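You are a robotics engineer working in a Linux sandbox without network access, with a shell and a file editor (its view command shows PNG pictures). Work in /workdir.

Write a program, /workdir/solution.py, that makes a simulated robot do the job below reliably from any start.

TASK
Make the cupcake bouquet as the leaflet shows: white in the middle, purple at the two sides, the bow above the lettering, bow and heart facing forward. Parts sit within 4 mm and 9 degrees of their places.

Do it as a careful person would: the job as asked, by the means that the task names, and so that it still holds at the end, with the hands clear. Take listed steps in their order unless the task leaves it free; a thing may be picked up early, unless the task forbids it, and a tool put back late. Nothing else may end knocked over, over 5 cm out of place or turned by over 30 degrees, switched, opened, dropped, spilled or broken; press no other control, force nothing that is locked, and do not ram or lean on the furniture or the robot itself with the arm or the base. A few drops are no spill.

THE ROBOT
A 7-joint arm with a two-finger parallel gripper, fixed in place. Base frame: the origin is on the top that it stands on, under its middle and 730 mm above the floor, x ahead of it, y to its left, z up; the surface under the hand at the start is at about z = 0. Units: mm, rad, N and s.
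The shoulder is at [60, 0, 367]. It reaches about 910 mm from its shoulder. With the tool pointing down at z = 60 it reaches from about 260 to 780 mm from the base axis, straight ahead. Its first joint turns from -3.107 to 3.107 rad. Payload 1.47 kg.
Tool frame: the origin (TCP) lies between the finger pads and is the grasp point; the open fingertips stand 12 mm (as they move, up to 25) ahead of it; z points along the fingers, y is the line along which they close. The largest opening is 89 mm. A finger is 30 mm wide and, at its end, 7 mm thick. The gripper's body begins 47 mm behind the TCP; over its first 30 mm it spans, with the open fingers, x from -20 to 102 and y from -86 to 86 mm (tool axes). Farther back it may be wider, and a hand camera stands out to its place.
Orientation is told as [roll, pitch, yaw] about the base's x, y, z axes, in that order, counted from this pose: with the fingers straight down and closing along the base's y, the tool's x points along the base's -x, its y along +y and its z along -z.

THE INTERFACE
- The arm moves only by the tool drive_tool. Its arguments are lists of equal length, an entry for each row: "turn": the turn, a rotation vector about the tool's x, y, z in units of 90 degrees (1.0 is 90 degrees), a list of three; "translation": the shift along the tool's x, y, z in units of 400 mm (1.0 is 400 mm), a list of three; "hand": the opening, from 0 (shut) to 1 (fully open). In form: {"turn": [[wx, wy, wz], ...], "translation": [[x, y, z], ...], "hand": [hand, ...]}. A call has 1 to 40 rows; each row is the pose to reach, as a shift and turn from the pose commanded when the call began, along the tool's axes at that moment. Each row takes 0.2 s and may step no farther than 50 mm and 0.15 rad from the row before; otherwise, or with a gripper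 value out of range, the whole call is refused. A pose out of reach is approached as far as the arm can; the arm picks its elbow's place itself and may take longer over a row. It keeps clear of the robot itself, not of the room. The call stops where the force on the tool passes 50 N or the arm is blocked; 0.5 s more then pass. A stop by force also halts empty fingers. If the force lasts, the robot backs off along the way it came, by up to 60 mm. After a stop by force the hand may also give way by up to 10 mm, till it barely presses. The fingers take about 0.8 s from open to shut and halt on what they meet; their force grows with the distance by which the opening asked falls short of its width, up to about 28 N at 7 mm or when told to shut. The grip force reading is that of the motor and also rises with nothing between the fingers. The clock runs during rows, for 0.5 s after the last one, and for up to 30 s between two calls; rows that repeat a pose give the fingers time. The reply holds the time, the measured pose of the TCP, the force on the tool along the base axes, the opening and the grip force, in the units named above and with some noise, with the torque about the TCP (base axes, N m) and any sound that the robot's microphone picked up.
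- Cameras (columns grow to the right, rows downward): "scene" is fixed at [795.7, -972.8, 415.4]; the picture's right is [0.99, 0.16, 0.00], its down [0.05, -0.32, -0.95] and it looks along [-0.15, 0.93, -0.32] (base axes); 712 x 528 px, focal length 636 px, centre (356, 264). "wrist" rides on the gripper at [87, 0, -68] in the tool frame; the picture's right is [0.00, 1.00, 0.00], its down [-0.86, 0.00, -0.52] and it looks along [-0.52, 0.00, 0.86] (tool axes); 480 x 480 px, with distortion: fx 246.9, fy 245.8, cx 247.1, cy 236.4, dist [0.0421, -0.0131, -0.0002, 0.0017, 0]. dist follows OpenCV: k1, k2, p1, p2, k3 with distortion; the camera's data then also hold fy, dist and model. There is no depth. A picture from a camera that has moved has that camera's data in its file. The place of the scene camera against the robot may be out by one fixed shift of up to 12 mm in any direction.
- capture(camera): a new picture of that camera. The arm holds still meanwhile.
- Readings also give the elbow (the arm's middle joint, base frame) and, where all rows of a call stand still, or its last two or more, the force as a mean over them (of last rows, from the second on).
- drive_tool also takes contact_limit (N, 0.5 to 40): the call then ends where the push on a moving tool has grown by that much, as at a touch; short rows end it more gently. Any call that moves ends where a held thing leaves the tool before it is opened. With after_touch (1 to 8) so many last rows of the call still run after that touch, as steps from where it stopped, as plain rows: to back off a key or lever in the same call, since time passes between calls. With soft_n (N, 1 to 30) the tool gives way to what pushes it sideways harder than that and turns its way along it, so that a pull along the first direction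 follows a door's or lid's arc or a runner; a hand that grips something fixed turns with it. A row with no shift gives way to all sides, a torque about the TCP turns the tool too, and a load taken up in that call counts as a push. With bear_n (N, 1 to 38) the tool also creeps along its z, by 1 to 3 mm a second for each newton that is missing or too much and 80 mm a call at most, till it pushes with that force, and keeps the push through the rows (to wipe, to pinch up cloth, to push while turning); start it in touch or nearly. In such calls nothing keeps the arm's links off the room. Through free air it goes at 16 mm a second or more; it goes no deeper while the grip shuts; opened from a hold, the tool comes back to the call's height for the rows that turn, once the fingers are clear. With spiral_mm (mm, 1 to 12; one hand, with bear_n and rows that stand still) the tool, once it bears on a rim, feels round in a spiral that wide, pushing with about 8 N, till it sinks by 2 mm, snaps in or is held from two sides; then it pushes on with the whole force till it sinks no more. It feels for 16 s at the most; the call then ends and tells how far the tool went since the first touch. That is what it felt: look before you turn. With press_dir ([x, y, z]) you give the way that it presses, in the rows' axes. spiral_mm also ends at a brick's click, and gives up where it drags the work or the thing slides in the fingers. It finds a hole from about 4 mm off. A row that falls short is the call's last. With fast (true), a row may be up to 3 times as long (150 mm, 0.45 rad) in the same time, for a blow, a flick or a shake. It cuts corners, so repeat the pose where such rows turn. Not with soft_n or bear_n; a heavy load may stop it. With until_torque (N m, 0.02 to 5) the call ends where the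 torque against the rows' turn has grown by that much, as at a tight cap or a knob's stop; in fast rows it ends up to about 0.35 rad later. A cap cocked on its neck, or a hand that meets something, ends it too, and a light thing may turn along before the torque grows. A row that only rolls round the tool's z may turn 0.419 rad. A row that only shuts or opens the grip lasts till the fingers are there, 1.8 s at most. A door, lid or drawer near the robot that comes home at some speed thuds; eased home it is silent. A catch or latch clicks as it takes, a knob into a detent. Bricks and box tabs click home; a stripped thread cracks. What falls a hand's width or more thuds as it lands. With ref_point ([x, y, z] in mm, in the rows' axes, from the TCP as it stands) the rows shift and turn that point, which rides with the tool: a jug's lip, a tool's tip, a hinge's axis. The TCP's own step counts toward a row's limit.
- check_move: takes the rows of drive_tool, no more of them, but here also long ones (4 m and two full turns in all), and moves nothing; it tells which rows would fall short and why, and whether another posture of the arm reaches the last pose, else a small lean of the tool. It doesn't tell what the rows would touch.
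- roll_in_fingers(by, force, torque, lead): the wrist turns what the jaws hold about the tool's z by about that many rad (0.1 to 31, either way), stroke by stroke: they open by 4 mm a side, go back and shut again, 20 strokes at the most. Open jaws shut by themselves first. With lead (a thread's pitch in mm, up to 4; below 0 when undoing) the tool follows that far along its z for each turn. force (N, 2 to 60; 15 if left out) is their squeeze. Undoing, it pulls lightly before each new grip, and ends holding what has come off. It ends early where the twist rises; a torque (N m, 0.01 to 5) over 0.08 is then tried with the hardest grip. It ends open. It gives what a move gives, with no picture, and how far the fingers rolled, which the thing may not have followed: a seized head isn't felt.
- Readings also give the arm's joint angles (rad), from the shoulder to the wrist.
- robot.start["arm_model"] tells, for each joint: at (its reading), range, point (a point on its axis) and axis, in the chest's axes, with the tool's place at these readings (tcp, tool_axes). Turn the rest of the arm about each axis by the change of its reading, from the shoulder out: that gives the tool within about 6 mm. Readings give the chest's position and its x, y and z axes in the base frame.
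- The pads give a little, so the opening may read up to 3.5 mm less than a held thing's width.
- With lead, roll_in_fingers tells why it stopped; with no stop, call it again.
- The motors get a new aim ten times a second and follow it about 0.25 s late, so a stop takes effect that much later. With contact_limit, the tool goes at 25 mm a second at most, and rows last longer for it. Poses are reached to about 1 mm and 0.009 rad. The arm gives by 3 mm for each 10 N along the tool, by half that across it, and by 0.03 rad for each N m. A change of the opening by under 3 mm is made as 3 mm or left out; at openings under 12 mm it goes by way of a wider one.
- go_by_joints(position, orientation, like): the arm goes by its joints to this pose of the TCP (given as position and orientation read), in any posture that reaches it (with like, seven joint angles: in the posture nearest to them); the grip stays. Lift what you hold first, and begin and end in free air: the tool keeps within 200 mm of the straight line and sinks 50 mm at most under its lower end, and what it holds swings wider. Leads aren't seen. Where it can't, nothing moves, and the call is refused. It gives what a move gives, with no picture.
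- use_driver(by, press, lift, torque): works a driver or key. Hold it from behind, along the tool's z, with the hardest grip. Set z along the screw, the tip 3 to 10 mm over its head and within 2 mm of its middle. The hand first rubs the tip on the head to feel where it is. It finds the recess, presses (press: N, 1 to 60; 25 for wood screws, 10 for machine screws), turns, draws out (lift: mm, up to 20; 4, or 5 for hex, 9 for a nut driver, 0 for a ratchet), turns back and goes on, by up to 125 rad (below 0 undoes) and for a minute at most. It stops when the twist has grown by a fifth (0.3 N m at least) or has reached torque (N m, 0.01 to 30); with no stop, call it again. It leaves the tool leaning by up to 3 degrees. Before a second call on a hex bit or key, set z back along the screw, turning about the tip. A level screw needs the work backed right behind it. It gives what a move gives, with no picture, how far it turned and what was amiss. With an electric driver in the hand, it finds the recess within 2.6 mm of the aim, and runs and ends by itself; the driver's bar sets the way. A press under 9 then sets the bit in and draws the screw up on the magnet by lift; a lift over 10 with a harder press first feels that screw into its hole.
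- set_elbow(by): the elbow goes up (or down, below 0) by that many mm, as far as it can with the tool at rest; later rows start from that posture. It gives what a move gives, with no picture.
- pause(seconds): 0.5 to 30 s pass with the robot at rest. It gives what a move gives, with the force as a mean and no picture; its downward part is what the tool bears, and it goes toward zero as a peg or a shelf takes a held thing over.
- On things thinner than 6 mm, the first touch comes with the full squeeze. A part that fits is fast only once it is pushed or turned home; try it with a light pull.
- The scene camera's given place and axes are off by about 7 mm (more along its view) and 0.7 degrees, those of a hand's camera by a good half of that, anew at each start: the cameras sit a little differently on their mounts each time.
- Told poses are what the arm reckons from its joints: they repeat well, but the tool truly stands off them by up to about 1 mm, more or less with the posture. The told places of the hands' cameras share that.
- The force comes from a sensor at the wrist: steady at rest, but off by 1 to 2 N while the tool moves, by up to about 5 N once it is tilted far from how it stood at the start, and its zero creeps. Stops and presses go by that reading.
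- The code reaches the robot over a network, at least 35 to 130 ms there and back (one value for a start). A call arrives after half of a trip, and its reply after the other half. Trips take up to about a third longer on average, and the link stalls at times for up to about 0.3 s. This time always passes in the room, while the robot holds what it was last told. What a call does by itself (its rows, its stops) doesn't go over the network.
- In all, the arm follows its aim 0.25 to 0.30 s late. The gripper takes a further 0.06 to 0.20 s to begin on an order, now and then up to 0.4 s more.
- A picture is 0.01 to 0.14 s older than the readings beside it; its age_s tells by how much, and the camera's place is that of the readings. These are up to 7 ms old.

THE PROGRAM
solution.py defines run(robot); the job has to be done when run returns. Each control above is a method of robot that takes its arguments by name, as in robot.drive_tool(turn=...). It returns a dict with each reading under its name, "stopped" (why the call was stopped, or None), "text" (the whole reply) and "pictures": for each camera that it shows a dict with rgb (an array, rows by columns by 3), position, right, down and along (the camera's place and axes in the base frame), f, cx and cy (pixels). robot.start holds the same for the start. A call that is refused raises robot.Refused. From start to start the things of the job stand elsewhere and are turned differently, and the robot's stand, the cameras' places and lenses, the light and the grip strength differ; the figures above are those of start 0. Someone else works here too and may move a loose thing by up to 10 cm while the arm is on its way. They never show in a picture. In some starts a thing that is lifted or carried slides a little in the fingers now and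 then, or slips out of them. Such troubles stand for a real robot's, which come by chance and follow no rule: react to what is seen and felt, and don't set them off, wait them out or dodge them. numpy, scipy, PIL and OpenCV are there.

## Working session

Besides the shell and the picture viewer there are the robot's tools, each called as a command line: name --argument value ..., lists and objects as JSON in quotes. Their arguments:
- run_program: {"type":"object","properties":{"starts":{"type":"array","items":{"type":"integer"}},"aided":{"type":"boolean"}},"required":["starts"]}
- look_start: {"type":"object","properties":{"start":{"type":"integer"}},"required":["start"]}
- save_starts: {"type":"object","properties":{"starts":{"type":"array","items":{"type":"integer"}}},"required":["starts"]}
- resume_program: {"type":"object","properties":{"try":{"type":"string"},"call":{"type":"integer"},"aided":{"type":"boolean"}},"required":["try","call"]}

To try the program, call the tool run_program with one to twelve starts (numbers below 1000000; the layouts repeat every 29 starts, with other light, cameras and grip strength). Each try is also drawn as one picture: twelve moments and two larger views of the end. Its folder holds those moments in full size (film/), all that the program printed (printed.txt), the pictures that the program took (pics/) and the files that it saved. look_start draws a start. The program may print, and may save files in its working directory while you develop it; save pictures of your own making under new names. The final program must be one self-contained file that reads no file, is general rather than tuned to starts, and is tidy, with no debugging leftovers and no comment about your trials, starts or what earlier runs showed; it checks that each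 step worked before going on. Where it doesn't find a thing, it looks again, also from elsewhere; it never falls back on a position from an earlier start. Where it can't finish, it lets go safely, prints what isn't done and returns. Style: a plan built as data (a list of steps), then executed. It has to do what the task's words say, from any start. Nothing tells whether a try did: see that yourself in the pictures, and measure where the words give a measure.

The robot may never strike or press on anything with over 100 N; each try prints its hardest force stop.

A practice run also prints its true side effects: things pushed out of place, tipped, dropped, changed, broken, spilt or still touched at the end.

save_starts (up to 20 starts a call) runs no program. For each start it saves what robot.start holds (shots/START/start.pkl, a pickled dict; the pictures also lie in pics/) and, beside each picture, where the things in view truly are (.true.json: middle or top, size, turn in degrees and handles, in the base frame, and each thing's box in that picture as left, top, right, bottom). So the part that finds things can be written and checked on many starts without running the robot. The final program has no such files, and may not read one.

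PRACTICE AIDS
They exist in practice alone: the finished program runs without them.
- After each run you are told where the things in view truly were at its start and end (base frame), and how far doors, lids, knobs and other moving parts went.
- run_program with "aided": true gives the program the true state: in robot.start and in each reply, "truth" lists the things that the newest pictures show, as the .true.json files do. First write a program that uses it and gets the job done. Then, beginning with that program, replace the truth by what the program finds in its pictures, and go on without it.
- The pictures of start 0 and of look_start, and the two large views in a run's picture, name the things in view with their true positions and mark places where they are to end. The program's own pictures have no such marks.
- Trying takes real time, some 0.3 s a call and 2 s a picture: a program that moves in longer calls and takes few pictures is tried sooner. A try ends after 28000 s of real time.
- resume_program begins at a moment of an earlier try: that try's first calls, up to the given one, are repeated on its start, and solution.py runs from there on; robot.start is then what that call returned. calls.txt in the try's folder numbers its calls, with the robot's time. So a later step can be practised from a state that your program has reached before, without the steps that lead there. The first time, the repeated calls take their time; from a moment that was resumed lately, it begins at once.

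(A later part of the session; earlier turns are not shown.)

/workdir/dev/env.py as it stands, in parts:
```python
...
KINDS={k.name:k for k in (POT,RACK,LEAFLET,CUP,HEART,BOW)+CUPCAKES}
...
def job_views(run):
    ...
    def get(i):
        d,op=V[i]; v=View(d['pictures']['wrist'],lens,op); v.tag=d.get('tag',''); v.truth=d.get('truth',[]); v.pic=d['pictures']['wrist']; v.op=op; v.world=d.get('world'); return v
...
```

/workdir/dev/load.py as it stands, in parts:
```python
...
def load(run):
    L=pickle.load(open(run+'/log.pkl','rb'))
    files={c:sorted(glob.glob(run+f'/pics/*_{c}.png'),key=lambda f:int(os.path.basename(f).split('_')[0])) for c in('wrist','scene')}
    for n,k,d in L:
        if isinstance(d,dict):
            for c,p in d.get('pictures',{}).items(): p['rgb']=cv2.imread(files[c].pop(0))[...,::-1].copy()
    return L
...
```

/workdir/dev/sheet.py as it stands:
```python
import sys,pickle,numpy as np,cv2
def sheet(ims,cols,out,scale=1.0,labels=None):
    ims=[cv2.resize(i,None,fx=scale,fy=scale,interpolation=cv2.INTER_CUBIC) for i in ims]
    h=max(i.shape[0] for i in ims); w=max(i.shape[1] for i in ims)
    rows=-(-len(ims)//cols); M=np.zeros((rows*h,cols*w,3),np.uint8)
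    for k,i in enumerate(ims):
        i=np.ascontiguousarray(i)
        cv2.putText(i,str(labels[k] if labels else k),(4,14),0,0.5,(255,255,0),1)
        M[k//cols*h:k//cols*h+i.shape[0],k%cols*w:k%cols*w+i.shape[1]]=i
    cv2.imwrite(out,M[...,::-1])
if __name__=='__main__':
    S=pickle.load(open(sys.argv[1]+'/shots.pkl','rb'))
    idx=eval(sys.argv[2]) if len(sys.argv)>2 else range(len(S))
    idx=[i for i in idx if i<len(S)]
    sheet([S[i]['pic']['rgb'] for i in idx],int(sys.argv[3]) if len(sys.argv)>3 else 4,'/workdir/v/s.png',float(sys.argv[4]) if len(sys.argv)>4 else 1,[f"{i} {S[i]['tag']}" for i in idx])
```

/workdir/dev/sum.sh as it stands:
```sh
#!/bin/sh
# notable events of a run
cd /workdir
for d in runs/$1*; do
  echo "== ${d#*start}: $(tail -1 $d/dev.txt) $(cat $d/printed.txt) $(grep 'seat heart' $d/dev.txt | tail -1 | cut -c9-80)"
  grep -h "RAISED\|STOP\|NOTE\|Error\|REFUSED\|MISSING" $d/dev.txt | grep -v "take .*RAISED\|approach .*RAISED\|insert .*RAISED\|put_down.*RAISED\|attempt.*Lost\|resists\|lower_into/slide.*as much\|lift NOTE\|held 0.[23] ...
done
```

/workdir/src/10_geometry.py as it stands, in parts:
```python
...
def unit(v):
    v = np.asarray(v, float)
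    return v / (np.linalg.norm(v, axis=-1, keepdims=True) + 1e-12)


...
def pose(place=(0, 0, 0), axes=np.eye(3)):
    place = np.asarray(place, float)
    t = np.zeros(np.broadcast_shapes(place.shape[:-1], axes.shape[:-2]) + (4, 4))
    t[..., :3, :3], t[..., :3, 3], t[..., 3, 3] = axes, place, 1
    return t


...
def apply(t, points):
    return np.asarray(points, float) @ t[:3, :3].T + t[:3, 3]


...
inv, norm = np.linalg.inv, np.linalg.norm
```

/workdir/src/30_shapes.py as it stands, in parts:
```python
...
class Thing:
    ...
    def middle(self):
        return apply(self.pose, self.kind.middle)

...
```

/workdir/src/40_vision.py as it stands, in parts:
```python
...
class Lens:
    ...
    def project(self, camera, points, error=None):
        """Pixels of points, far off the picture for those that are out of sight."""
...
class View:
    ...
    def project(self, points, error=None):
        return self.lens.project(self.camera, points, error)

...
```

run_program --starts '[83,84,85,86,87,88,89,90,91,92,93,94]'

```text
start 83: the program ran to its end; ended at 795 s after 507 calls; force stops 0; side effects: none; picture: runs/053_start83/film.png
truly, at the start (base frame, mm): bouquet pot middle [297.0, -334.0, 59.0], turned -179.0 degrees; green stem cup middle [284.0, 151.0, 27.0], turned -6.0 degrees; green stem cup middle [196.0, 68.0, 19.0], turned 2.0 degrees; green stem cup middle [396.0, 27.0, 29.0], turned -79.0 degrees; green stem cup middle [110.0, -159.0, 19.0], turned 45.0 degrees; green stem cup middle [194.0, -172.0, 19.0], turned -3.0 degrees; green stem cup middle [458.0, -253.0, 19.0], turned 76.0 degrees; green stem cup middle [409.0, -42.0, 29.0], turned -79.0 degrees; white rose cupcake middle [208.0, -537.0, 28.0], turned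 169.0 degrees; purple rose cupcake middle [384.0, -603.0, 24.0], turned -96.0 degrees; pink rose cupcake middle [221.0, -469.0, 28.0], turned -97.0 degrees; pink rose cupcake middle [217.0, -730.0, 26.0], turned 79.0 degrees; purple rose cupcake middle [383.0, -520.0, 24.0], turned -90.0 degrees; pink rose cupcake middle [194.0, -606.0, 28.0], turned 44.0 degrees; pink rose cupcake middle [280.0, -552.0, 28.0], turned 91.0 degrees; pink bow pick middle [383.0, 96.0, 55.0], turned -79.0 degrees
truly, at the end (base frame, mm): bouquet pot middle [297.0, -334.0, 59.0], turned -179.0 degrees; green stem cup middle [329.0, -279.0, 99.0], turned -106.0 degrees; green stem cup middle [263.0, -280.0, 99.0], turned -46.0 degrees; green stem cup middle [331.0, -394.0, 99.0], turned -28.0 degrees; green stem cup middle [297.0, -337.0, 117.0], turned 35.0 degrees; green stem cup middle [363.0, -336.0, 99.0], turned -78.0 degrees; green stem cup middle [230.0, -338.0, 99.0], turned 31.0 degrees; green stem cup middle [265.0, -395.0, 99.0], turned -75.0 degrees; white rose cupcake middle [298.0, -338.0, 145.0], turned 172.0 degrees; purple rose cupcake middle [377.0, -336.0, 124.0], turned -66.0 degrees; pink rose cupcake middle [338.0, -406.0, 124.0], turned -45.0 degrees; pink rose cupcake middle [256.0, -269.0, 124.0], turned -61.0 degrees; purple rose cupcake middle [217.0, -338.0, 124.0], turned 150.0 degrees; pink rose cupcake middle [259.0, -407.0, 124.0], turned 11.0 degrees; pink rose cupcake middle [335.0, -267.0, 124.0], turned 95.0 degrees; pink bow pick middle [296.0, -240.0, 112.0], turned -179.0 degrees

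start 84: the program ran to its end; ended at 733 s after 509 calls; force stops 0; side effects: none; picture: runs/053_start84/film.png
truly, at the start (base frame, mm): bouquet pot middle [330.0, 131.0, 59.0], turned -39.0 degrees; green stem cup middle [554.0, 430.0, 19.0], turned -167.0 degrees; green stem cup middle [662.0, 304.0, 29.0], turned -152.0 degrees; green stem cup middle [696.0, 239.0, 29.0], turned -152.0 degrees; green stem cup middle [464.0, 318.0, 19.0], turned -33.0 degrees; green stem cup middle [508.0, 123.0, 19.0], turned 42.0 degrees; green stem cup middle [572.0, 173.0, 29.0], turned -152.0 degrees; green stem cup middle [634.0, 206.0, 29.0], turned -152.0 degrees; white rose cupcake middle [227.0, -123.0, 28.0], turned 137.0 degrees; purple rose cupcake middle [212.0, -269.0, 28.0], turned 172.0 degrees; pink rose cupcake middle [275.0, -72.0, 28.0], turned -129.0 degrees; pink rose cupcake middle [131.0, -225.0, 28.0], turned -82.0 degrees; purple rose cupcake middle [402.0, -27.0, 24.0], turned 89.0 degrees; pink rose cupcake middle [179.0, -174.0, 28.0], turned 12.0 degrees; pink rose cupcake middle [385.0, -137.0, 26.0], turned 169.0 degrees; pink bow pick middle [758.0, 271.0, 55.0], turned -152.0 degrees
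truly, at the end (base frame, mm): bouquet pot middle [330.0, 131.0, 59.0], turned -39.0 degrees; green stem cup middle [342.0, 199.0, 99.0], turned -69.0 degrees; green stem cup middle [270.0, 110.0, 99.0], turned 138.0 degrees; green stem cup middle [332.0, 134.0, 117.0], turned -54.0 degrees; green stem cup middle [394.0, 157.0, 99.0], turned 12.0 degrees; green stem cup middle [280.0, 176.0, 99.0], turned 51.0 degrees; green stem cup middle [383.0, 92.0, 99.0], turned 170.0 degrees; green stem cup middle [321.0, 68.0, 99.0], turned -179.0 degrees; white rose cupcake middle [332.0, 133.0, 145.0], turned 164.0 degrees; purple rose cupcake middle [270.0, 184.0, 124.0], turned -104.0 degrees; pink rose cupcake middle [257.0, 106.0, 124.0], turned -37.0 degrees; pink rose cupcake middle [319.0, 55.0, 124.0], turned 16.0 degrees; purple rose cupcake middle [393.0, 82.0, 124.0], turned 144.0 degrees; pink rose cupcake middle [346.0, 213.0, 124.0], turned 95.0 degrees; pink rose cupcake middle [406.0, 162.0, 124.0], turned -105.0 degrees; pink bow pick middle [270.0, 58.0, 112.0], turned -39.0 degrees

start 85: the program ran to its end; ended at 664 s after 463 calls; force stops 0; side effects: none; picture: runs/053_start85/film.png
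truly, at the start (base frame, mm): bouquet pot middle [455.0, -124.0, 59.0], turned 148.0 degrees; green stem cup middle [169.0, -4.0, 19.0], turned -71.0 degrees; green stem cup middle [297.0, 215.0, 29.0], turned -58.0 degrees; green stem cup middle [360.0, 254.0, 29.0], turned -58.0 degrees; green stem cup middle [248.0, 44.0, 19.0], turned 40.0 degrees; green stem cup middle [333.0, 4.0, 19.0], turned -37.0 degrees; green stem cup middle [492.0, 142.0, 15.0], turned -157.0 degrees; green stem cup middle [397.0, 195.0, 29.0], turned -58.0 degrees; white rose cupcake middle [595.0, -325.0, 28.0], turned -131.0 degrees; purple rose cupcake middle [697.0, -316.0, 28.0], turned -84.0 degrees; pink rose cupcake middle [543.0, -279.0, 28.0], turned -37.0 degrees; pink rose cupcake middle [701.0, -417.0, 28.0], turned 10.0 degrees; purple rose cupcake middle [663.0, -140.0, 24.0], turned 128.0 degrees; pink rose cupcake middle [648.0, -371.0, 28.0], turned 104.0 degrees; pink rose cupcake middle [763.0, -177.0, 24.0], turned 27.0 degrees; pink bow pick middle [323.0, 314.0, 55.0], turned -58.0 degrees
truly, at the end (base frame, mm): bouquet pot middle [455.0, -124.0, 59.0], turned 148.0 degrees; green stem cup middle [453.0, -126.0, 117.0], turned 34.0 degrees; green stem cup middle [451.0, -193.0, 99.0], turned -123.0 degrees; green stem cup middle [510.0, -161.0, 99.0], turned -35.0 degrees; green stem cup middle [455.0, -60.0, 99.0], turned -10.0 degrees; green stem cup middle [397.0, -92.0, 99.0], turned -18.0 degrees; green stem cup middle [511.0, -95.0, 99.0], turned 149.0 degrees; green stem cup middle [395.0, -158.0, 99.0], turned -80.0 degrees; white rose cupcake middle [454.0, -127.0, 145.0], turned -126.0 degrees; purple rose cupcake middle [385.0, -85.0, 124.0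], turned -135.0 degrees; pink rose cupcake middle [451.0, -206.0, 124.0], turned -63.0 degrees; pink rose cupcake middle [456.0, -47.0, 124.0], turned 119.0 degrees; purple rose cupcake middle [521.0, -169.0, 124.0], turned 123.0 degrees; pink rose cupcake middle [383.0, -164.0, 124.0], turned -165.0 degrees; pink rose cupcake middle [523.0, -88.0, 124.0], turned 72.0 degrees; pink bow pick middle [504.0, -43.0, 112.0], turned 148.0 degrees

start 86: the program ran to its end; ended at 825 s after 557 calls; force stops 0; side effects: none; picture: runs/053_start86/film.png
truly, at the start (base frame, mm): bouquet pot middle [440.0, 197.0, 59.0], turned -1.0 degrees; green stem cup middle [321.0, 643.0, 27.0], turned 22.0 degrees; green stem cup middle [116.0, 371.0, 19.0], turned 173.0 degrees; green stem cup middle [390.0, 530.0, 29.0], turned -82.0 degrees; green stem cup middle [326.0, 451.0, 29.0], turned -82.0 degrees; green stem cup middle [201.0, 214.0, 19.0], turned -147.0 degrees; green stem cup middle [409.0, 392.0, 29.0], turned -82.0 degrees; green stem cup middle [400.0, 461.0, 29.0], turned -82.0 degrees; white rose cupcake middle [181.0, -57.0, 28.0], turned -169.0 degrees; purple rose cupcake middle [499.0, -147.0, 24.0], turned 149.0 degrees; pink rose cupcake middle [168.0, 12.0, 28.0], turned -75.0 degrees; pink rose cupcake middle [208.0, -194.0, 28.0], turned -28.0 degrees; purple rose cupcake middle [441.0, 43.0, 24.0], turned -48.0 degrees; pink rose cupcake middle [194.0, -125.0, 28.0], turned 66.0 degrees; pink rose cupcake middle [266.0, -86.0, 28.0], turned 178.0 degrees; pink bow pick middle [381.0, 600.0, 55.0], turned -82.0 degrees
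truly, at the end (base frame, mm): bouquet pot middle [440.0, 197.0, 59.0], turned -1.0 degrees; green stem cup middle [473.0, 142.0, 99.0], turned -148.0 degrees; green stem cup middle [374.0, 202.0, 99.0], turned 146.0 degrees; green stem cup middle [406.0, 143.0, 99.0], turned -46.0 degrees; green stem cup middle [475.0, 257.0, 99.0], turned -112.0 degrees; green stem cup middle [440.0, 200.0, 117.0], turned -162.0 degrees; green stem cup middle [507.0, 198.0, 99.0], turned -125.0 degrees; green stem cup middle [409.0, 258.0, 99.0], turned -127.0 degrees; white rose cupcake middle [441.0, 200.0, 145.0], turned -66.0 degrees; purple rose cupcake middle [520.0, 198.0, 124.0], turned -164.0 degrees; pink rose cupcake middle [480.0, 130.0, 124.0], turned -161.0 degrees; pink rose cupcake middle [403.0, 271.0, 124.0], turned 65.0 degrees; purple rose cupcake middle [360.0, 202.0, 124.0], turned 101.0 degrees; pink rose cupcake middle [399.0, 132.0, 124.0], turned 112.0 degrees; pink rose cupcake middle [481.0, 269.0, 124.0], turned 172.0 degrees; pink bow pick middle [439.0, 103.0, 112.0], turned 179.0 degrees

start 87: the program ran to its end; ended at 629 s after 454 calls; force stops 0; side effects: none; picture: runs/053_start87/film.png
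truly, at the start (base frame, mm): bouquet pot middle [533.0, -34.0, 59.0], turned -42.0 degrees; green stem cup middle [156.0, 225.0, 27.0], turned -65.0 degrees; green stem cup middle [195.0, 69.0, 19.0], turned 160.0 degrees; green stem cup middle [329.0, 173.0, 29.0], turned -45.0 degrees; green stem cup middle [264.0, 7.0, 19.0], turned 113.0 degrees; green stem cup middle [355.0, -27.0, 15.0], turned 151.0 degrees; green stem cup middle [601.0, 147.0, 19.0], turned 73.0 degrees; green stem cup middle [378.0, 124.0, 29.0], turned -45.0 degrees; white rose cupcake middle [616.0, -304.0, 28.0], turned -149.0 degrees; purple rose cupcake middle [760.0, -113.0, 24.0], turned 64.0 degrees; pink rose cupcake middle [580.0, -243.0, 28.0], turned -55.0 degrees; pink rose cupcake middle [792.0, -420.0, 26.0], turned -169.0 degrees; purple rose cupcake middle [650.0, -174.0, 28.0], turned 1.0 degrees; pink rose cupcake middle [652.0, -364.0, 28.0], turned 86.0 degrees; pink rose cupcake middle [680.0, -266.0, 28.0], turned 133.0 degrees; pink bow pick middle [279.0, 223.0, 55.0], turned -45.0 degrees
truly, at the end (base frame, mm): bouquet pot middle [533.0, -34.0, 59.0], turned -42.0 degrees; green stem cup middle [472.0, -52.0, 99.0], turned 161.0 degrees; green stem cup middle [536.0, -32.0, 117.0], turned 150.0 degrees; green stem cup middle [549.0, 33.0, 99.0], turned -52.0 degrees; green stem cup middle [486.0, 13.0, 99.0], turned 100.0 degrees; green stem cup middle [522.0, -97.0, 99.0], turned 130.0 degrees; green stem cup middle [585.0, -76.0, 99.0], turned 34.0 degrees; green stem cup middle [599.0, -11.0, 99.0], turned -111.0 degrees; white rose cupcake middle [537.0, -32.0, 145.0], turned -116.0 degrees; purple rose cupcake middle [595.0, -85.0, 124.0], turned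 37.0 degrees; pink rose cupcake middle [552.0, 46.0, 124.0], turned 8.0 degrees; pink rose cupcake middle [519.0, -109.0, 124.0], turned -114.0 degrees; purple rose cupcake middle [477.0, 22.0, 124.0], turned 47.0 degrees; pink rose cupcake middle [611.0, -7.0, 124.0], turned 146.0 degrees; pink rose cupcake middle [459.0, -56.0, 124.0], turned 71.0 degrees; pink bow pick middle [471.0, -104.0, 112.0], turned -42.0 degrees

start 88: the program ran to its end; ended at 613 s after 444 calls; force stops 0; side effects: none; picture: runs/053_start88/film.png
truly, at the start (base frame, mm): bouquet pot middle [382.0, -24.0, 59.0], turned -45.0 degrees; green stem cup middle [573.0, 358.0, 19.0], turned -8.0 degrees; green stem cup middle [421.0, 176.0, 19.0], turned 39.0 degrees; green stem cup middle [633.0, 131.0, 29.0], turned -135.0 degrees; green stem cup middle [531.0, 134.0, 29.0], turned -135.0 degrees; green stem cup middle [482.0, 84.0, 29.0], turned -135.0 degrees; green stem cup middle [604.0, -50.0, 19.0], turned -116.0 degrees; green stem cup middle [583.0, 81.0, 29.0], turned -135.0 degrees; white rose cupcake middle [135.0, -184.0, 28.0], turned 151.0 degrees; purple rose cupcake middle [160.0, -315.0, 28.0], turned -8.0 degrees; pink rose cupcake middle [169.0, -123.0, 28.0], turned -115.0 degrees; pink rose cupcake middle [67.0, -307.0, 28.0], turned -68.0 degrees; purple rose cupcake middle [430.0, -259.0, 24.0], turned -61.0 degrees; pink rose cupcake middle [101.0, -246.0, 28.0], turned 26.0 degrees; pink rose cupcake middle [200.0, -220.0, 28.0], turned 73.0 degrees; pink bow pick middle [682.0, 180.0, 55.0], turned -135.0 degrees
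truly, at the end (base frame, mm): bouquet pot middle [382.0, -24.0, 59.0], turned -45.0 degrees; green stem cup middle [448.0, -5.0, 99.0], turned 40.0 degrees; green stem cup middle [337.0, 25.0, 99.0], turned 56.0 degrees; green stem cup middle [385.0, -22.0, 117.0], turned -168.0 degrees; green stem cup middle [320.0, -39.0, 99.0], turned -144.0 degrees; green stem cup middle [431.0, -69.0, 99.0], turned -177.0 degrees; green stem cup middle [401.0, 42.0, 99.0], turned 23.0 degrees; green stem cup middle [367.0, -86.0, 99.0], turned 136.0 degrees; white rose cupcake middle [384.0, -22.0, 145.0], turned -131.0 degrees; purple rose cupcake middle [327.0, 34.0, 124.0], turned 71.0 degrees; pink rose cupcake middle [363.0, -99.0, 124.0], turned -58.0 degrees; pink rose cupcake middle [404.0, 55.0, 124.0], turned 10.0 degrees; purple rose cupcake middle [441.0, -78.0, 124.0], turned -64.0 degrees; pink rose cupcake middle [307.0, -43.0, 124.0], turned 84.0 degrees; pink rose cupcake middle [462.0, -1.0, 124.0], turned 84.0 degrees; pink bow pick middle [316.0, -90.0, 112.0], turned -45.0 degrees

start 89: the program ran to its end; ended at 623 s after 447 calls; force stops 0; side effects: none; picture: runs/053_start89/film.png
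truly, at the start (base frame, mm): bouquet pot middle [382.0, -235.0, 59.0], turned 3.0 degrees; green stem cup middle [830.0, -281.0, 27.0], turned -180.0 degrees; green stem cup middle [720.0, -234.0, 20.0], turned -59.0 degrees; green stem cup middle [562.0, -514.0, 19.0], turned -9.0 degrees; green stem cup middle [637.0, -256.0, 29.0], turned 174.0 degrees; green stem cup middle [536.0, -207.0, 19.0], turned -38.0 degrees; green stem cup middle [560.0, -322.0, 29.0], turned 174.0 degrees; green stem cup middle [569.0, -435.0, 19.0], turned 156.0 degrees; white rose cupcake middle [125.0, -209.0, 28.0], turned 112.0 degrees; purple rose cupcake middle [28.0, -427.0, 24.0], turned -106.0 degrees; pink rose cupcake middle [190.0, -183.0, 28.0], turned -154.0 degrees; pink rose cupcake middle [-5.0, -262.0, 28.0], turned -107.0 degrees; purple rose cupcake middle [218.0, -251.0, 28.0], turned -60.0 degrees; pink rose cupcake middle [60.0, -236.0, 28.0], turned -13.0 degrees; pink rose cupcake middle [153.0, -278.0, 28.0], turned 34.0 degrees; pink bow pick middle [769.0, -344.0, 55.0], turned 174.0 degrees
truly, at the end (base frame, mm): bouquet pot middle [382.0, -235.0, 59.0], turned 3.0 degrees; green stem cup middle [382.0, -232.0, 117.0], turned 63.0 degrees; green stem cup middle [418.0, -287.0, 99.0], turned -121.0 degrees; green stem cup middle [351.0, -291.0, 99.0], turned -35.0 degrees; green stem cup middle [412.0, -173.0, 99.0], turned 160.0 degrees; green stem cup middle [448.0, -228.0, 99.0], turned -23.0 degrees; green stem cup middle [346.0, -176.0, 99.0], turned -158.0 degrees; green stem cup middle [316.0, -235.0, 99.0], turned -172.0 degrees; white rose cupcake middle [382.0, -232.0, 145.0], turned 169.0 degrees; purple rose cupcake middle [302.0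, -236.0, 124.0], turned 15.0 degrees; pink rose cupcake middle [425.0, -299.0, 124.0], turned -163.0 degrees; pink rose cupcake middle [418.0, -160.0, 124.0], turned -8.0 degrees; purple rose cupcake middle [462.0, -227.0, 124.0], turned -19.0 degrees; pink rose cupcake middle [345.0, -302.0, 124.0], turned 95.0 degrees; pink rose cupcake middle [339.0, -164.0, 124.0], turned 102.0 degrees; pink bow pick middle [386.0, -329.0, 112.0], turned -178.0 degrees

start 90: the program ran to its end; ended at 658 s after 479 calls; force stops 0; side effects: none; picture: runs/053_start90/film.png
truly, at the start (base frame, mm): bouquet pot middle [346.0, 301.0, 59.0], turned -90.0 degrees; green stem cup middle [136.0, 638.0, 19.0], turned -1.0 degrees; green stem cup middle [293.0, 607.0, 29.0], turned -93.0 degrees; green stem cup middle [367.0, 604.0, 29.0], turned -93.0 degrees; green stem cup middle [103.0, 475.0, 19.0], turned 69.0 degrees; green stem cup middle [187.0, 359.0, 19.0], turned -68.0 degrees; green stem cup middle [416.0, 456.0, 16.0], turned 137.0 degrees; green stem cup middle [364.0, 534.0, 29.0], turned -93.0 degrees; white rose cupcake middle [244.0, 52.0, 28.0], turned 175.0 degrees; purple rose cupcake middle [339.0, -56.0, 28.0], turned -139.0 degrees; pink rose cupcake middle [250.0, 121.0, 28.0], turned -91.0 degrees; pink rose cupcake middle [232.0, -88.0, 28.0], turned -44.0 degrees; purple rose cupcake middle [372.0, 144.0, 27.0], turned 95.0 degrees; pink rose cupcake middle [238.0, -18.0, 28.0], turned 50.0 degrees; pink rose cupcake middle [317.0, 45.0, 28.0], turned 97.0 degrees; pink bow pick middle [370.0, 674.0, 55.0], turned -93.0 degrees
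truly, at the end (base frame, mm): bouquet pot middle [346.0, 301.0, 59.0], turned -90.0 degrees; green stem cup middle [407.0, 268.0, 99.0], turned -45.0 degrees; green stem cup middle [349.0, 368.0, 99.0], turned -123.0 degrees; green stem cup middle [292.0, 334.0, 99.0], turned 6.0 degrees; green stem cup middle [349.0, 301.0, 117.0], turned 76.0 degrees; green stem cup middle [350.0, 235.0, 99.0], turned -82.0 degrees; green stem cup middle [292.0, 267.0, 99.0], turned 70.0 degrees; green stem cup middle [407.0, 335.0, 99.0], turned -64.0 degrees; white rose cupcake middle [349.0, 301.0, 145.0], turned -152.0 degrees; purple rose cupcake middle [351.0, 221.0, 124.0], turned -94.0 degrees; pink rose cupcake middle [419.0, 262.0, 124.0], turned -135.0 degrees; pink rose cupcake middle [280.0, 341.0, 124.0], turned 73.0 degrees; purple rose cupcake middle [349.0, 381.0, 124.0], turned 140.0 degrees; pink rose cupcake middle [281.0, 261.0, 124.0], turned -140.0 degrees; pink rose cupcake middle [419.0, 341.0, 124.0], turned -170.0 degrees; pink bow pick middle [252.0, 299.0, 112.0], turned 91.0 degrees

start 91: the program ran to its end; ended at 663 s after 484 calls; force stops 0; side effects: none; picture: runs/053_start91/film.png
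truly, at the start (base frame, mm): bouquet pot middle [317.0, 241.0, 59.0], turned -79.0 degrees; green stem cup middle [158.0, 710.0, 27.0], turned 109.0 degrees; green stem cup middle [109.0, 639.0, 20.0], turned -135.0 degrees; green stem cup middle [196.0, 551.0, 29.0], turned -105.0 degrees; green stem cup middle [91.0, 546.0, 27.0], turned -34.0 degrees; green stem cup middle [160.0, 274.0, 19.0], turned 88.0 degrees; green stem cup middle [321.0, 385.0, 19.0], turned 178.0 degrees; green stem cup middle [349.0, 466.0, 19.0], turned -129.0 degrees; white rose cupcake middle [190.0, -7.0, 28.0], turned -177.0 degrees; purple rose cupcake middle [267.0, -73.0, 28.0], turned -130.0 degrees; pink rose cupcake middle [66.0, 247.0, 24.0], turned 154.0 degrees; pink rose cupcake middle [251.0, -165.0, 28.0], turned -91.0 degrees; purple rose cupcake middle [261.0, 66.0, 28.0], turned 11.0 degrees; pink rose cupcake middle [193.0, -77.0, 28.0], turned 58.0 degrees; pink rose cupcake middle [264.0, -4.0, 28.0], turned 105.0 degrees; pink bow pick middle [214.0, 619.0, 55.0], turned -105.0 degrees
truly, at the end (base frame, mm): bouquet pot middle [317.0, 241.0, 59.0], turned -79.0 degrees; green stem cup middle [308.0, 306.0, 99.0], turned 87.0 degrees; green stem cup middle [270.0, 198.0, 99.0], turned -111.0 degrees; green stem cup middle [371.0, 284.0, 99.0], turned -98.0 degrees; green stem cup middle [321.0, 241.0, 117.0], turned -88.0 degrees; green stem cup middle [258.0, 263.0, 99.0], turned 74.0 degrees; green stem cup middle [333.0, 176.0, 99.0], turned 152.0 degrees; green stem cup middle [383.0, 219.0, 99.0], turned -136.0 degrees; white rose cupcake middle [322.0, 241.0, 145.0], turned -94.0 degrees; purple rose cupcake middle [306.0, 319.0, 124.0], turned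 -31.0 degrees; pink rose cupcake middle [396.0, 215.0, 124.0], turned 114.0 degrees; pink rose cupcake middle [381.0, 293.0, 124.0], turned 63.0 degrees; purple rose cupcake middle [335.0, 162.0, 124.0], turned 9.0 degrees; pink rose cupcake middle [259.0, 189.0, 124.0], turned 145.0 degrees; pink rose cupcake middle [245.0, 267.0, 124.0], turned 173.0 degrees; pink bow pick middle [225.0, 222.0, 112.0], turned 101.0 degrees

start 92: the program ran to its end; ended at 598 s after 457 calls; force stops 0; side effects: none; picture: runs/053_start92/film.png
truly, at the start (base frame, mm): bouquet pot middle [356.0, -272.0, 59.0], turned -176.0 degrees; green stem cup middle [710.0, -181.0, 29.0], turned -180.0 degrees; green stem cup middle [640.0, -181.0, 29.0], turned -180.0 degrees; green stem cup middle [531.0, -426.0, 19.0], turned -64.0 degrees; green stem cup middle [570.0, -181.0, 29.0], turned -180.0 degrees; green stem cup middle [475.0, -62.0, 19.0], turned -159.0 degrees; green stem cup middle [473.0, -238.0, 20.0], turned -105.0 degrees; green stem cup middle [570.0, -255.0, 29.0], turned -180.0 degrees; white rose cupcake middle [101.0, -250.0, 28.0], turned 115.0 degrees; purple rose cupcake middle [69.0, -347.0, 28.0], turned 162.0 degrees; pink rose cupcake middle [344.0, -114.0, 24.0], turned 72.0 degrees; pink rose cupcake middle [-26.0, -309.0, 28.0], turned -104.0 degrees; purple rose cupcake middle [196.0, -288.0, 28.0], turned -57.0 degrees; pink rose cupcake middle [38.0, -280.0, 28.0], turned -10.0 degrees; pink rose cupcake middle [132.0, -317.0, 28.0], turned 37.0 degrees; pink bow pick middle [710.0, -255.0, 55.0], turned -180.0 degrees
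truly, at the end (base frame, mm): bouquet pot middle [356.0, -272.0, 59.0], turned -176.0 degrees; green stem cup middle [356.0, -275.0, 117.0], turned 90.0 degrees; green stem cup middle [393.0, -331.0, 99.0], turned -171.0 degrees; green stem cup middle [326.0, -335.0, 99.0], turned -70.0 degrees; green stem cup middle [386.0, -216.0, 99.0], turned 151.0 degrees; green stem cup middle [319.0, -220.0, 99.0], turned -129.0 degrees; green stem cup middle [290.0, -279.0, 99.0], turned -129.0 degrees; green stem cup middle [422.0, -271.0, 99.0], turned 151.0 degrees; white rose cupcake middle [357.0, -275.0, 145.0], turned -167.0 degrees; purple rose cupcake middle [436.0, -269.0, 124.0], turned -142.0 degrees; pink rose cupcake middle [392.0, -204.0, 124.0], turned 34.0 degrees; pink rose cupcake middle [320.0, -347.0, 124.0], turned 5.0 degrees; purple rose cupcake middle [276.0, -280.0, 124.0], turned -21.0 degrees; pink rose cupcake middle [312.0, -208.0, 124.0], turned 95.0 degrees; pink rose cupcake middle [401.0, -342.0, 124.0], turned 111.0 degrees; pink bow pick middle [351.0, -178.0, 112.0], turned 3.0 degrees

start 93: the program ran to its end; ended at 598 s after 438 calls; force stops 0; side effects: none; picture: runs/053_start93/film.png
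truly, at the start (base frame, mm): bouquet pot middle [463.0, -109.0, 59.0], turned -120.0 degrees; green stem cup middle [576.0, 279.0, 19.0], turned 52.0 degrees; green stem cup middle [406.0, 211.0, 19.0], turned -82.0 degrees; green stem cup middle [694.0, 162.0, 27.0], turned -31.0 degrees; green stem cup middle [604.0, 104.0, 29.0], turned -136.0 degrees; green stem cup middle [555.0, 55.0, 29.0], turned -136.0 degrees; green stem cup middle [606.0, 2.0, 29.0], turned -136.0 degrees; green stem cup middle [699.0, 16.0, 16.0], turned -149.0 degrees; white rose cupcake middle [165.0, -195.0, 28.0], turned 131.0 degrees; purple rose cupcake middle [306.0, -371.0, 24.0], turned -61.0 degrees; pink rose cupcake middle [217.0, -149.0, 28.0], turned -135.0 degrees; pink rose cupcake middle [59.0, -287.0, 28.0], turned -88.0 degrees; purple rose cupcake middle [295.0, -225.0, 28.0], turned 87.0 degrees; pink rose cupcake middle [112.0, -241.0, 28.0], turned 6.0 degrees; pink rose cupcake middle [213.0, -251.0, 28.0], turned 53.0 degrees; pink bow pick middle [756.0, 149.0, 55.0], turned -136.0 degrees
truly, at the end (base frame, mm): bouquet pot middle [463.0, -109.0, 59.0], turned -120.0 degrees; green stem cup middle [433.0, -168.0, 99.0], turned -52.0 degrees; green stem cup middle [433.0, -53.0, 99.0], turned -136.0 degrees; green stem cup middle [467.0, -111.0, 117.0], turned 33.0 degrees; green stem cup middle [499.0, -168.0, 99.0], turned -166.0 degrees; green stem cup middle [500.0, -53.0, 99.0], turned 175.0 degrees; green stem cup middle [533.0, -111.0, 99.0], turned -175.0 degrees; green stem cup middle [400.0, -110.0, 99.0], turned -25.0 degrees; white rose cupcake middle [468.0, -111.0, 145.0], turned 173.0 degrees; purple rose cupcake middle [507.0, -42.0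, 124.0], turned -30.0 degrees; pink rose cupcake middle [386.0, -110.0, 124.0], turned 179.0 degrees; pink rose cupcake middle [505.0, -180.0, 124.0], turned 50.0 degrees; purple rose cupcake middle [426.0, -180.0, 124.0], turned 85.0 degrees; pink rose cupcake middle [427.0, -41.0, 124.0], turned 123.0 degrees; pink rose cupcake middle [546.0, -110.0, 124.0], turned 25.0 degrees; pink bow pick middle [382.0, -62.0, 112.0], turned 60.0 degrees

start 94: the program ran to its end; ended at 653 s after 456 calls; force stops 0; side effects: none; picture: runs/053_start94/film.png
truly, at the start (base frame, mm): bouquet pot middle [339.0, 144.0, 59.0], turned -121.0 degrees; green stem cup middle [608.0, 414.0, 29.0], turned -125.0 degrees; green stem cup middle [567.0, 357.0, 29.0], turned -125.0 degrees; green stem cup middle [699.0, 198.0, 19.0], turned -161.0 degrees; green stem cup middle [527.0, 300.0, 29.0], turned -125.0 degrees; green stem cup middle [486.0, 242.0, 29.0], turned -125.0 degrees; green stem cup middle [478.0, -3.0, 19.0], turned 3.0 degrees; green stem cup middle [646.0, 122.0, 19.0], turned 18.0 degrees; white rose cupcake middle [216.0, -87.0, 28.0], turned 126.0 degrees; purple rose cupcake middle [185.0, -229.0, 28.0], turned -144.0 degrees; pink rose cupcake middle [273.0, -46.0, 28.0], turned -140.0 degrees; pink rose cupcake middle [102.0, -168.0, 28.0], turned -93.0 degrees; purple rose cupcake middle [539.0, -78.0, 24.0], turned 150.0 degrees; pink rose cupcake middle [159.0, -127.0, 28.0], turned 1.0 degrees; pink rose cupcake middle [311.0, -128.0, 28.0], turned 174.0 degrees; red heart pick middle [711.0, 432.0, 76.0], turned -125.0 degrees
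truly, at the end (base frame, mm): bouquet pot middle [339.0, 144.0, 59.0], turned -121.0 degrees; green stem cup middle [341.0, 142.0, 117.0], turned 125.0 degrees; green stem cup middle [275.0, 143.0, 99.0], turned 23.0 degrees; green stem cup middle [376.0, 199.0, 99.0], turned -101.0 degrees; green stem cup middle [309.0, 200.0, 99.0], turned -129.0 degrees; green stem cup middle [374.0, 84.0, 99.0], turned -160.0 degrees; green stem cup middle [307.0, 85.0, 99.0], turned 13.0 degrees; green stem cup middle [408.0, 141.0, 99.0], turned 79.0 degrees; white rose cupcake middle [341.0, 143.0, 145.0], turned -173.0 degrees; purple rose cupcake middle [301.0, 74.0, 124.0], turned -15.0 degrees; pink rose cupcake middle [380.0, 72.0, 124.0], turned -150.0 degrees; pink rose cupcake middle [303.0, 212.0, 124.0], turned 53.0 degrees; purple rose cupcake middle [383.0, 210.0, 124.0], turned -119.0 degrees; pink rose cupcake middle [262.0, 144.0, 124.0], turned 88.0 degrees; pink rose cupcake middle [421.0, 140.0, 124.0], turned -110.0 degrees; pink bow pick middle [258.0, 192.0, 112.0], turned 59.0 degrees
```

```bash
cd /workdir && dev/sum.sh 053 140 | grep -v "close_on/grip stopped\|views_of/go" | head -70; cat dev/env.py; cat dev/load.py; ls shots | tr '\n' ' '
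```

```text
== 83: real 1118 cpu 127 calls 508 pics 153  heart back 3 score 0.67 tilt 0.1 0.1 [-0.22 -0.06  0.15] 
   held 0.56 42.8 3.2 [-4.07  0.12  3.17] [ 0.03 -5.28  0.04] NOTE
486 REFUSED insert/hover_over/go_to_work/go/travel/<genexpr>/swing it found no way there; nothing moved [ 301. -173.  202.] [-0.45 -0.01  0.
== 84: real 1066 cpu 113 calls 510 pics 155  heart back 3 score 0.62 tilt 1.5 1.5 [ 3.78 -2.54  0.04] 
   held 0.46 44.4 1.5 [ 7.53  0.16 -3.73] [ 0.03 -0.89 -0.02] NOTE
267 STOP insert/lower_into/slide stopped in row 10: the held thing left the tool
   held 0.60 44.0 2.2 [-4.84  0.25 -3.63] [  0.04 -22.36  -0.18] NOTE
   held 0.05 44.0 1.1 [-0.33  0.03 -0.4 ] [-0.  -0.3 -0. ] NOTE
c300 p97 attempt [pink cupcake@back left] RAISED Trouble('the pink cupcake did not go in')
c306 p98 attempt [pink cupcake@back left] RAISED Trouble('the pink cupcake needs another grip')
362 REFUSED insert/hover_over/go_to_work/go/travel/<genexpr>/swing it found no way there; nothing moved [407. 165. 239.] [ 0.92 -0.18 -0.14 
== 85: real 997 cpu 105 calls 464 pics 146  heart back 3 score 0.61 tilt 2.3 2.3 [ 3.67 -0.62  0.65] 
c183 p61 sight [<stem cup [168.9  -3.6  27.9] t2.0> [V]] RAISED Lost('the stem cup is not where it was')
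c215 p71 locate_seat [stem cup@middle [V]] RAISED Lost('the pot is not where it was')
== 86: real 1068 cpu 117 calls 558 pics 169  heart back 3 score 0.60 tilt 0.1 0.2 [ 0.24 -0.21 -0.42] 
c303 p94 sight [<pink cupcake [ 193.  -124.4   32.4] t0.1> [V V]] RAISED Lost('the pink cupcake is not where it was')
413 STOP fetch/take/withdraw/slide stopped in row 5: the held thing left the tool
   held 0.00 43.2 0.1 [-3.27  0.02 -5.2 ] [-0.  0.  0.] NOTE
c414 p122 measure_held [] RAISED Lost('the white cupcake is not where it was')
MISSING ['white cupcake']
   held 0.71 44.4 1.9 [-2.47  0.67  3.57] [0.01 8.21 0.07] NOTE
== 87: real 904 cpu 78 calls 455 pics 139  heart back 3 score 0.77 tilt 0.6 0.6 [-2.2  -0.26  0.4 ] 
344 STOP fetch/set_aside/put_down/let_down/slide stopped in row 36: TOUCH
== 88: real 962 cpu 104 calls 445 pics 139  heart back 3 score 0.73 tilt 2.3 2.3 [ 3.63 -0.51 -0.29] 
c245 p79 sight [<pink cupcake [  67.1 -306.2   31.5] t2.0> [V]] RAISED Lost('the pink cupcake is not where it was')
== 89: real 921 cpu 85 calls 448 pics 140  heart back 3 score 0.64 tilt 1.6 1.6 [-0.44  2.35 -0.02] 
== 90: real 981 cpu 130 calls 480 pics 154  heart back 3 score 0.73 tilt 0.5 0.5 [-0.35  0.14  0.12] 
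MISSING ['purple cupcake']
c64 p29 sight [<stem cup [102.6 474.7  28.2] t0.1> [V V]] RAISED Lost('the stem cup is not where it was')
== 91: real 953 cpu 98 calls 485 pics 144  heart back 3 score 0.76 tilt 1.3 1.3 [-0.11  2.07  0.05] 
240 STOP fetch/take/withdraw/slide stopped in row 1: the held thing left the tool
395 STOP fetch/set_aside/take/withdraw/slide stopped in row 1: the held thing left the tool
== 92: real 901 cpu 79 calls 458 pics 146  heart back 3 score 0.75 tilt 1.4 1.5 [-3.12 -0.5  -0.21] 
MISSING ['pink cupcake']
== 93: real 917 cpu 99 calls 439 pics 134  heart back 3 score 0.69 tilt 0.1 0.6 [ 0.04 -0.09  0.22] 
== 94: real 894 cpu 80 calls 457 pics 137  heart back 3 score 0.71 tilt 0.2 0.5 [ 0.25 -0.27 -0.18] 
c333 p101 attempt [pink cupcake@front right] RAISED Trouble('the hand did not get to the pink cupcake')
import sys,glob,time,os; sys.path.insert(0,'/workdir/dev')
os.environ['OMP_NUM_THREADS']=os.environ['OPENBLAS_NUM_THREADS']='1'
from load import *
for _f in sorted(glob.glob('/workdir/src/*.py')): exec(compile(open(_f).read(),_f,'exec'))
cv2.setNumThreads(1)
def tool_of(d): return pose(d['position'],Rotation.from_euler('xyz',d['orientation']).as_matrix()@DOWN_AXES)
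def views_of(run,cal=True):
    L=load(run); d=L[0][2]; mount=inv(tool_of(d))@camera_pose(d['pictures']['wrist']); op=89; V=[]
    if cal is False: lens=lens_from_fingers([p for t,p in shots(L)[:6]],mount)
    else:
        lens=Lens(d['pictures']['wrist'],mount); lens.error=pickle.load(open('/workdir/v/cal.pkl','rb'))[run][0] if cal is True else cal
    for n,k,d in L:
        if not isinstance(d,dict): continue
        op=d.get('opening',op)
        if 'wrist' in d.get('pictures',{}):
            v=View(d['pictures']['wrist'],lens,op); v.tag=d.get('tag',''); v.truth=d.get('truth',[]); v.pic=d['pictures']['wrist']; v.op=op; V.append(v)
    return lens,V
def draw(v,things,c=None,half=100,k=3,others=[],reach=2,edges=True,gain=1.3):
    u=v.project(np.asarray(c if c is not None else things[0].middle,float)) if half<240 else np.array([240,240.])
    M=np.array([[k,0,-(u[0]-half)*k],[0,k,-(u[1]-half)*k]],float)
    im=cv2.warpAffine(v.pic['rgb']/v.lens.cast*gain+(v.free==0)[...,None]*np.array([0,0,50]),M,(int(2*half*k),)*2,flags=cv2.INTER_CUBIC); im=np.clip(im,0,255).astype(np.uint8)
    def dots(P,col,s):
        for x,y in P@M[:,:2].T+M[:,2]:
            if 0<=x<im.shape[1]-1 and 0<=y<im.shape[0]-1: im[int(y):int(y)+s,int(x):int(x)+s]=col
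    for t in things:
        e=find_edges(v,t,[o for o in list(things)+list(others) if o is not t],reach)
        if edges: dots(e.pixels[e.found],(255,255,0),2)
        dots(v.project(apply(t.pose,e.points)),(255,0,0) if t.kind.name not in('heart','bow','pink cupcake') else (0,0,255),2)
    return im
def true_things(V,name): 
    out={}
    for v in V:
        for t in v.truth:
            if name in t['name']: out[tuple(np.round(np.array(t['centre'][:2])/1).tolist())]=t
    res=[]
    for t in out.values():
        if all(norm(np.subtract(t['centre'],r['centre']))>8 for r in res): res.append(t)
    return res
RUNS=sorted(glob.glob('/workdir/runs/00[78]*'))
_LOG=open(os.devnull,'w')
KINDS={k.name:k for k in (POT,RACK,LEAFLET,CUP,HEART,BOW)+CUPCAKES}
def table_of(w):
    T=Table()
    for n,p in w['things']:
        th=Thing(KINDS[n],p.copy())
        if n in('pot','rack','leaflet'): setattr(T,n,th)
        else: T.loose.append(th)
    T.done=[PLAN[i] for i in w['done']]; return T
def job_views(run):
    L=load(run); d=L[0][2]; mount=inv(tool_of(d))@camera_pose(d['pictures']['wrist']); op=89; V={}
    lens=Lens(d['pictures']['wrist'],mount)
    for i,(n,k,d) in enumerate(L):
        if not isinstance(d,dict): continue
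        op=d.get('opening',op)
        if 'wrist' in d.get('pictures',{}):
            w=d.get('world')
            if w and w['error'] is not None: lens.error=w['error']
            V[i]=(d,op)
    def get(i):
        d,op=V[i]; v=View(d['pictures']['wrist'],lens,op); v.tag=d.get('tag',''); v.truth=d.get('truth',[]); v.pic=d['pictures']['wrist']; v.op=op; v.world=d.get('world'); return v
    get.all={i:d.get('tag','') for i,(d,op) in V.items()}; get.L=L; get.lens=lens
    return get
import pickle,glob,cv2,numpy as np,sys,json,os
sys.path.insert(0,'/workdir/dev')
from sheet import sheet
np.set_printoptions(precision=2,suppress=True,linewidth=170)
def load(run):
    L=pickle.load(open(run+'/log.pkl','rb'))
    files={c:sorted(glob.glob(run+f'/pics/*_{c}.png'),key=lambda f:int(os.path.basename(f).split('_')[0])) for c in('wrist','scene')}
    for n,k,d in L:
        if isinstance(d,dict):
            for c,p in d.get('pictures',{}).items(): p['rgb']=cv2.imread(files[c].pop(0))[...,::-1].copy()
    return L
def shots(L): return [(d.get('tag',''),d['pictures']['wrist']) for n,k,d in L if isinstance(d,dict) and 'wrist' in d.get('pictures',{})]
if __name__=='__main__':
    S=shots(load(sys.argv[1])); idx=[i for i in eval(sys.argv[2]) if i<len(S)]
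    sheet([S[i][1]['rgb'] for i in idx],int(sys.argv[3]),'/workdir/v/s.png',float(sys.argv[4]),[f'{i%len(S)} {S[i][0]}' for i in idx])
0 1 10 11 12 13 14 15 16 17 18 19 2 20 21 22 23 24 25 26 27 28 3 4 5 6 7 8 9 
```

```bash
cd /workdir && cat > dev/f1.py <<'E'
from env import *
best={}
for run in sorted(glob.glob('runs/053*')+glob.glob('runs/047*')):
    L=pickle.load(open(run+'/log.pkl','rb'))
    for i,(n,k,d) in enumerate(L):
        if n!='capture' or not d.get('world'): continue
        th=dict((a,b) for a,b in d['world']['things'])
        if 'rack' not in th: continue
        p=d['pictures']['wrist']
        for name in ('bow','heart'):
            if name not in th: continue
            P=pose(th[name][:3,3],th['rack'][:3,:3]); c=apply(P,KINDS[name].middle); s=np.array(p['position'])-c
            if unit(-s)@p['along']<0.75 or unit(-s)@p['down']>0.15: continue
            f=unit(s)@P[:3,1]
            best.setdefault((name,f>0),[]).append((abs(f)/norm(s),run,i,P))
ims=[];lab=[]
for key in sorted(best):
    seen=set()
    for q,run,i,P in sorted(best[key],key=lambda t:-t[0]):
        if run in seen: continue
        seen.add(run); v=job_views(run)(i); z=KINDS[key[0]].middle[2]
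        x,zz=np.meshgrid(np.linspace(-40,40,300),np.linspace(z+35,z-45,300))
        ims.append(cv2.remap(v.pic['rgb'],v.project(apply(P,np.dstack([x,0*x,zz]))).astype(np.float32),None,cv2.INTER_CUBIC)); lab.append(f'{key} {run[-7:]}')
        if len(seen)==4: break
sheet(ims,4,'/workdir/v/s.png',1,lab)
E
python3 dev/f1.py
```

```text
(no output)
```

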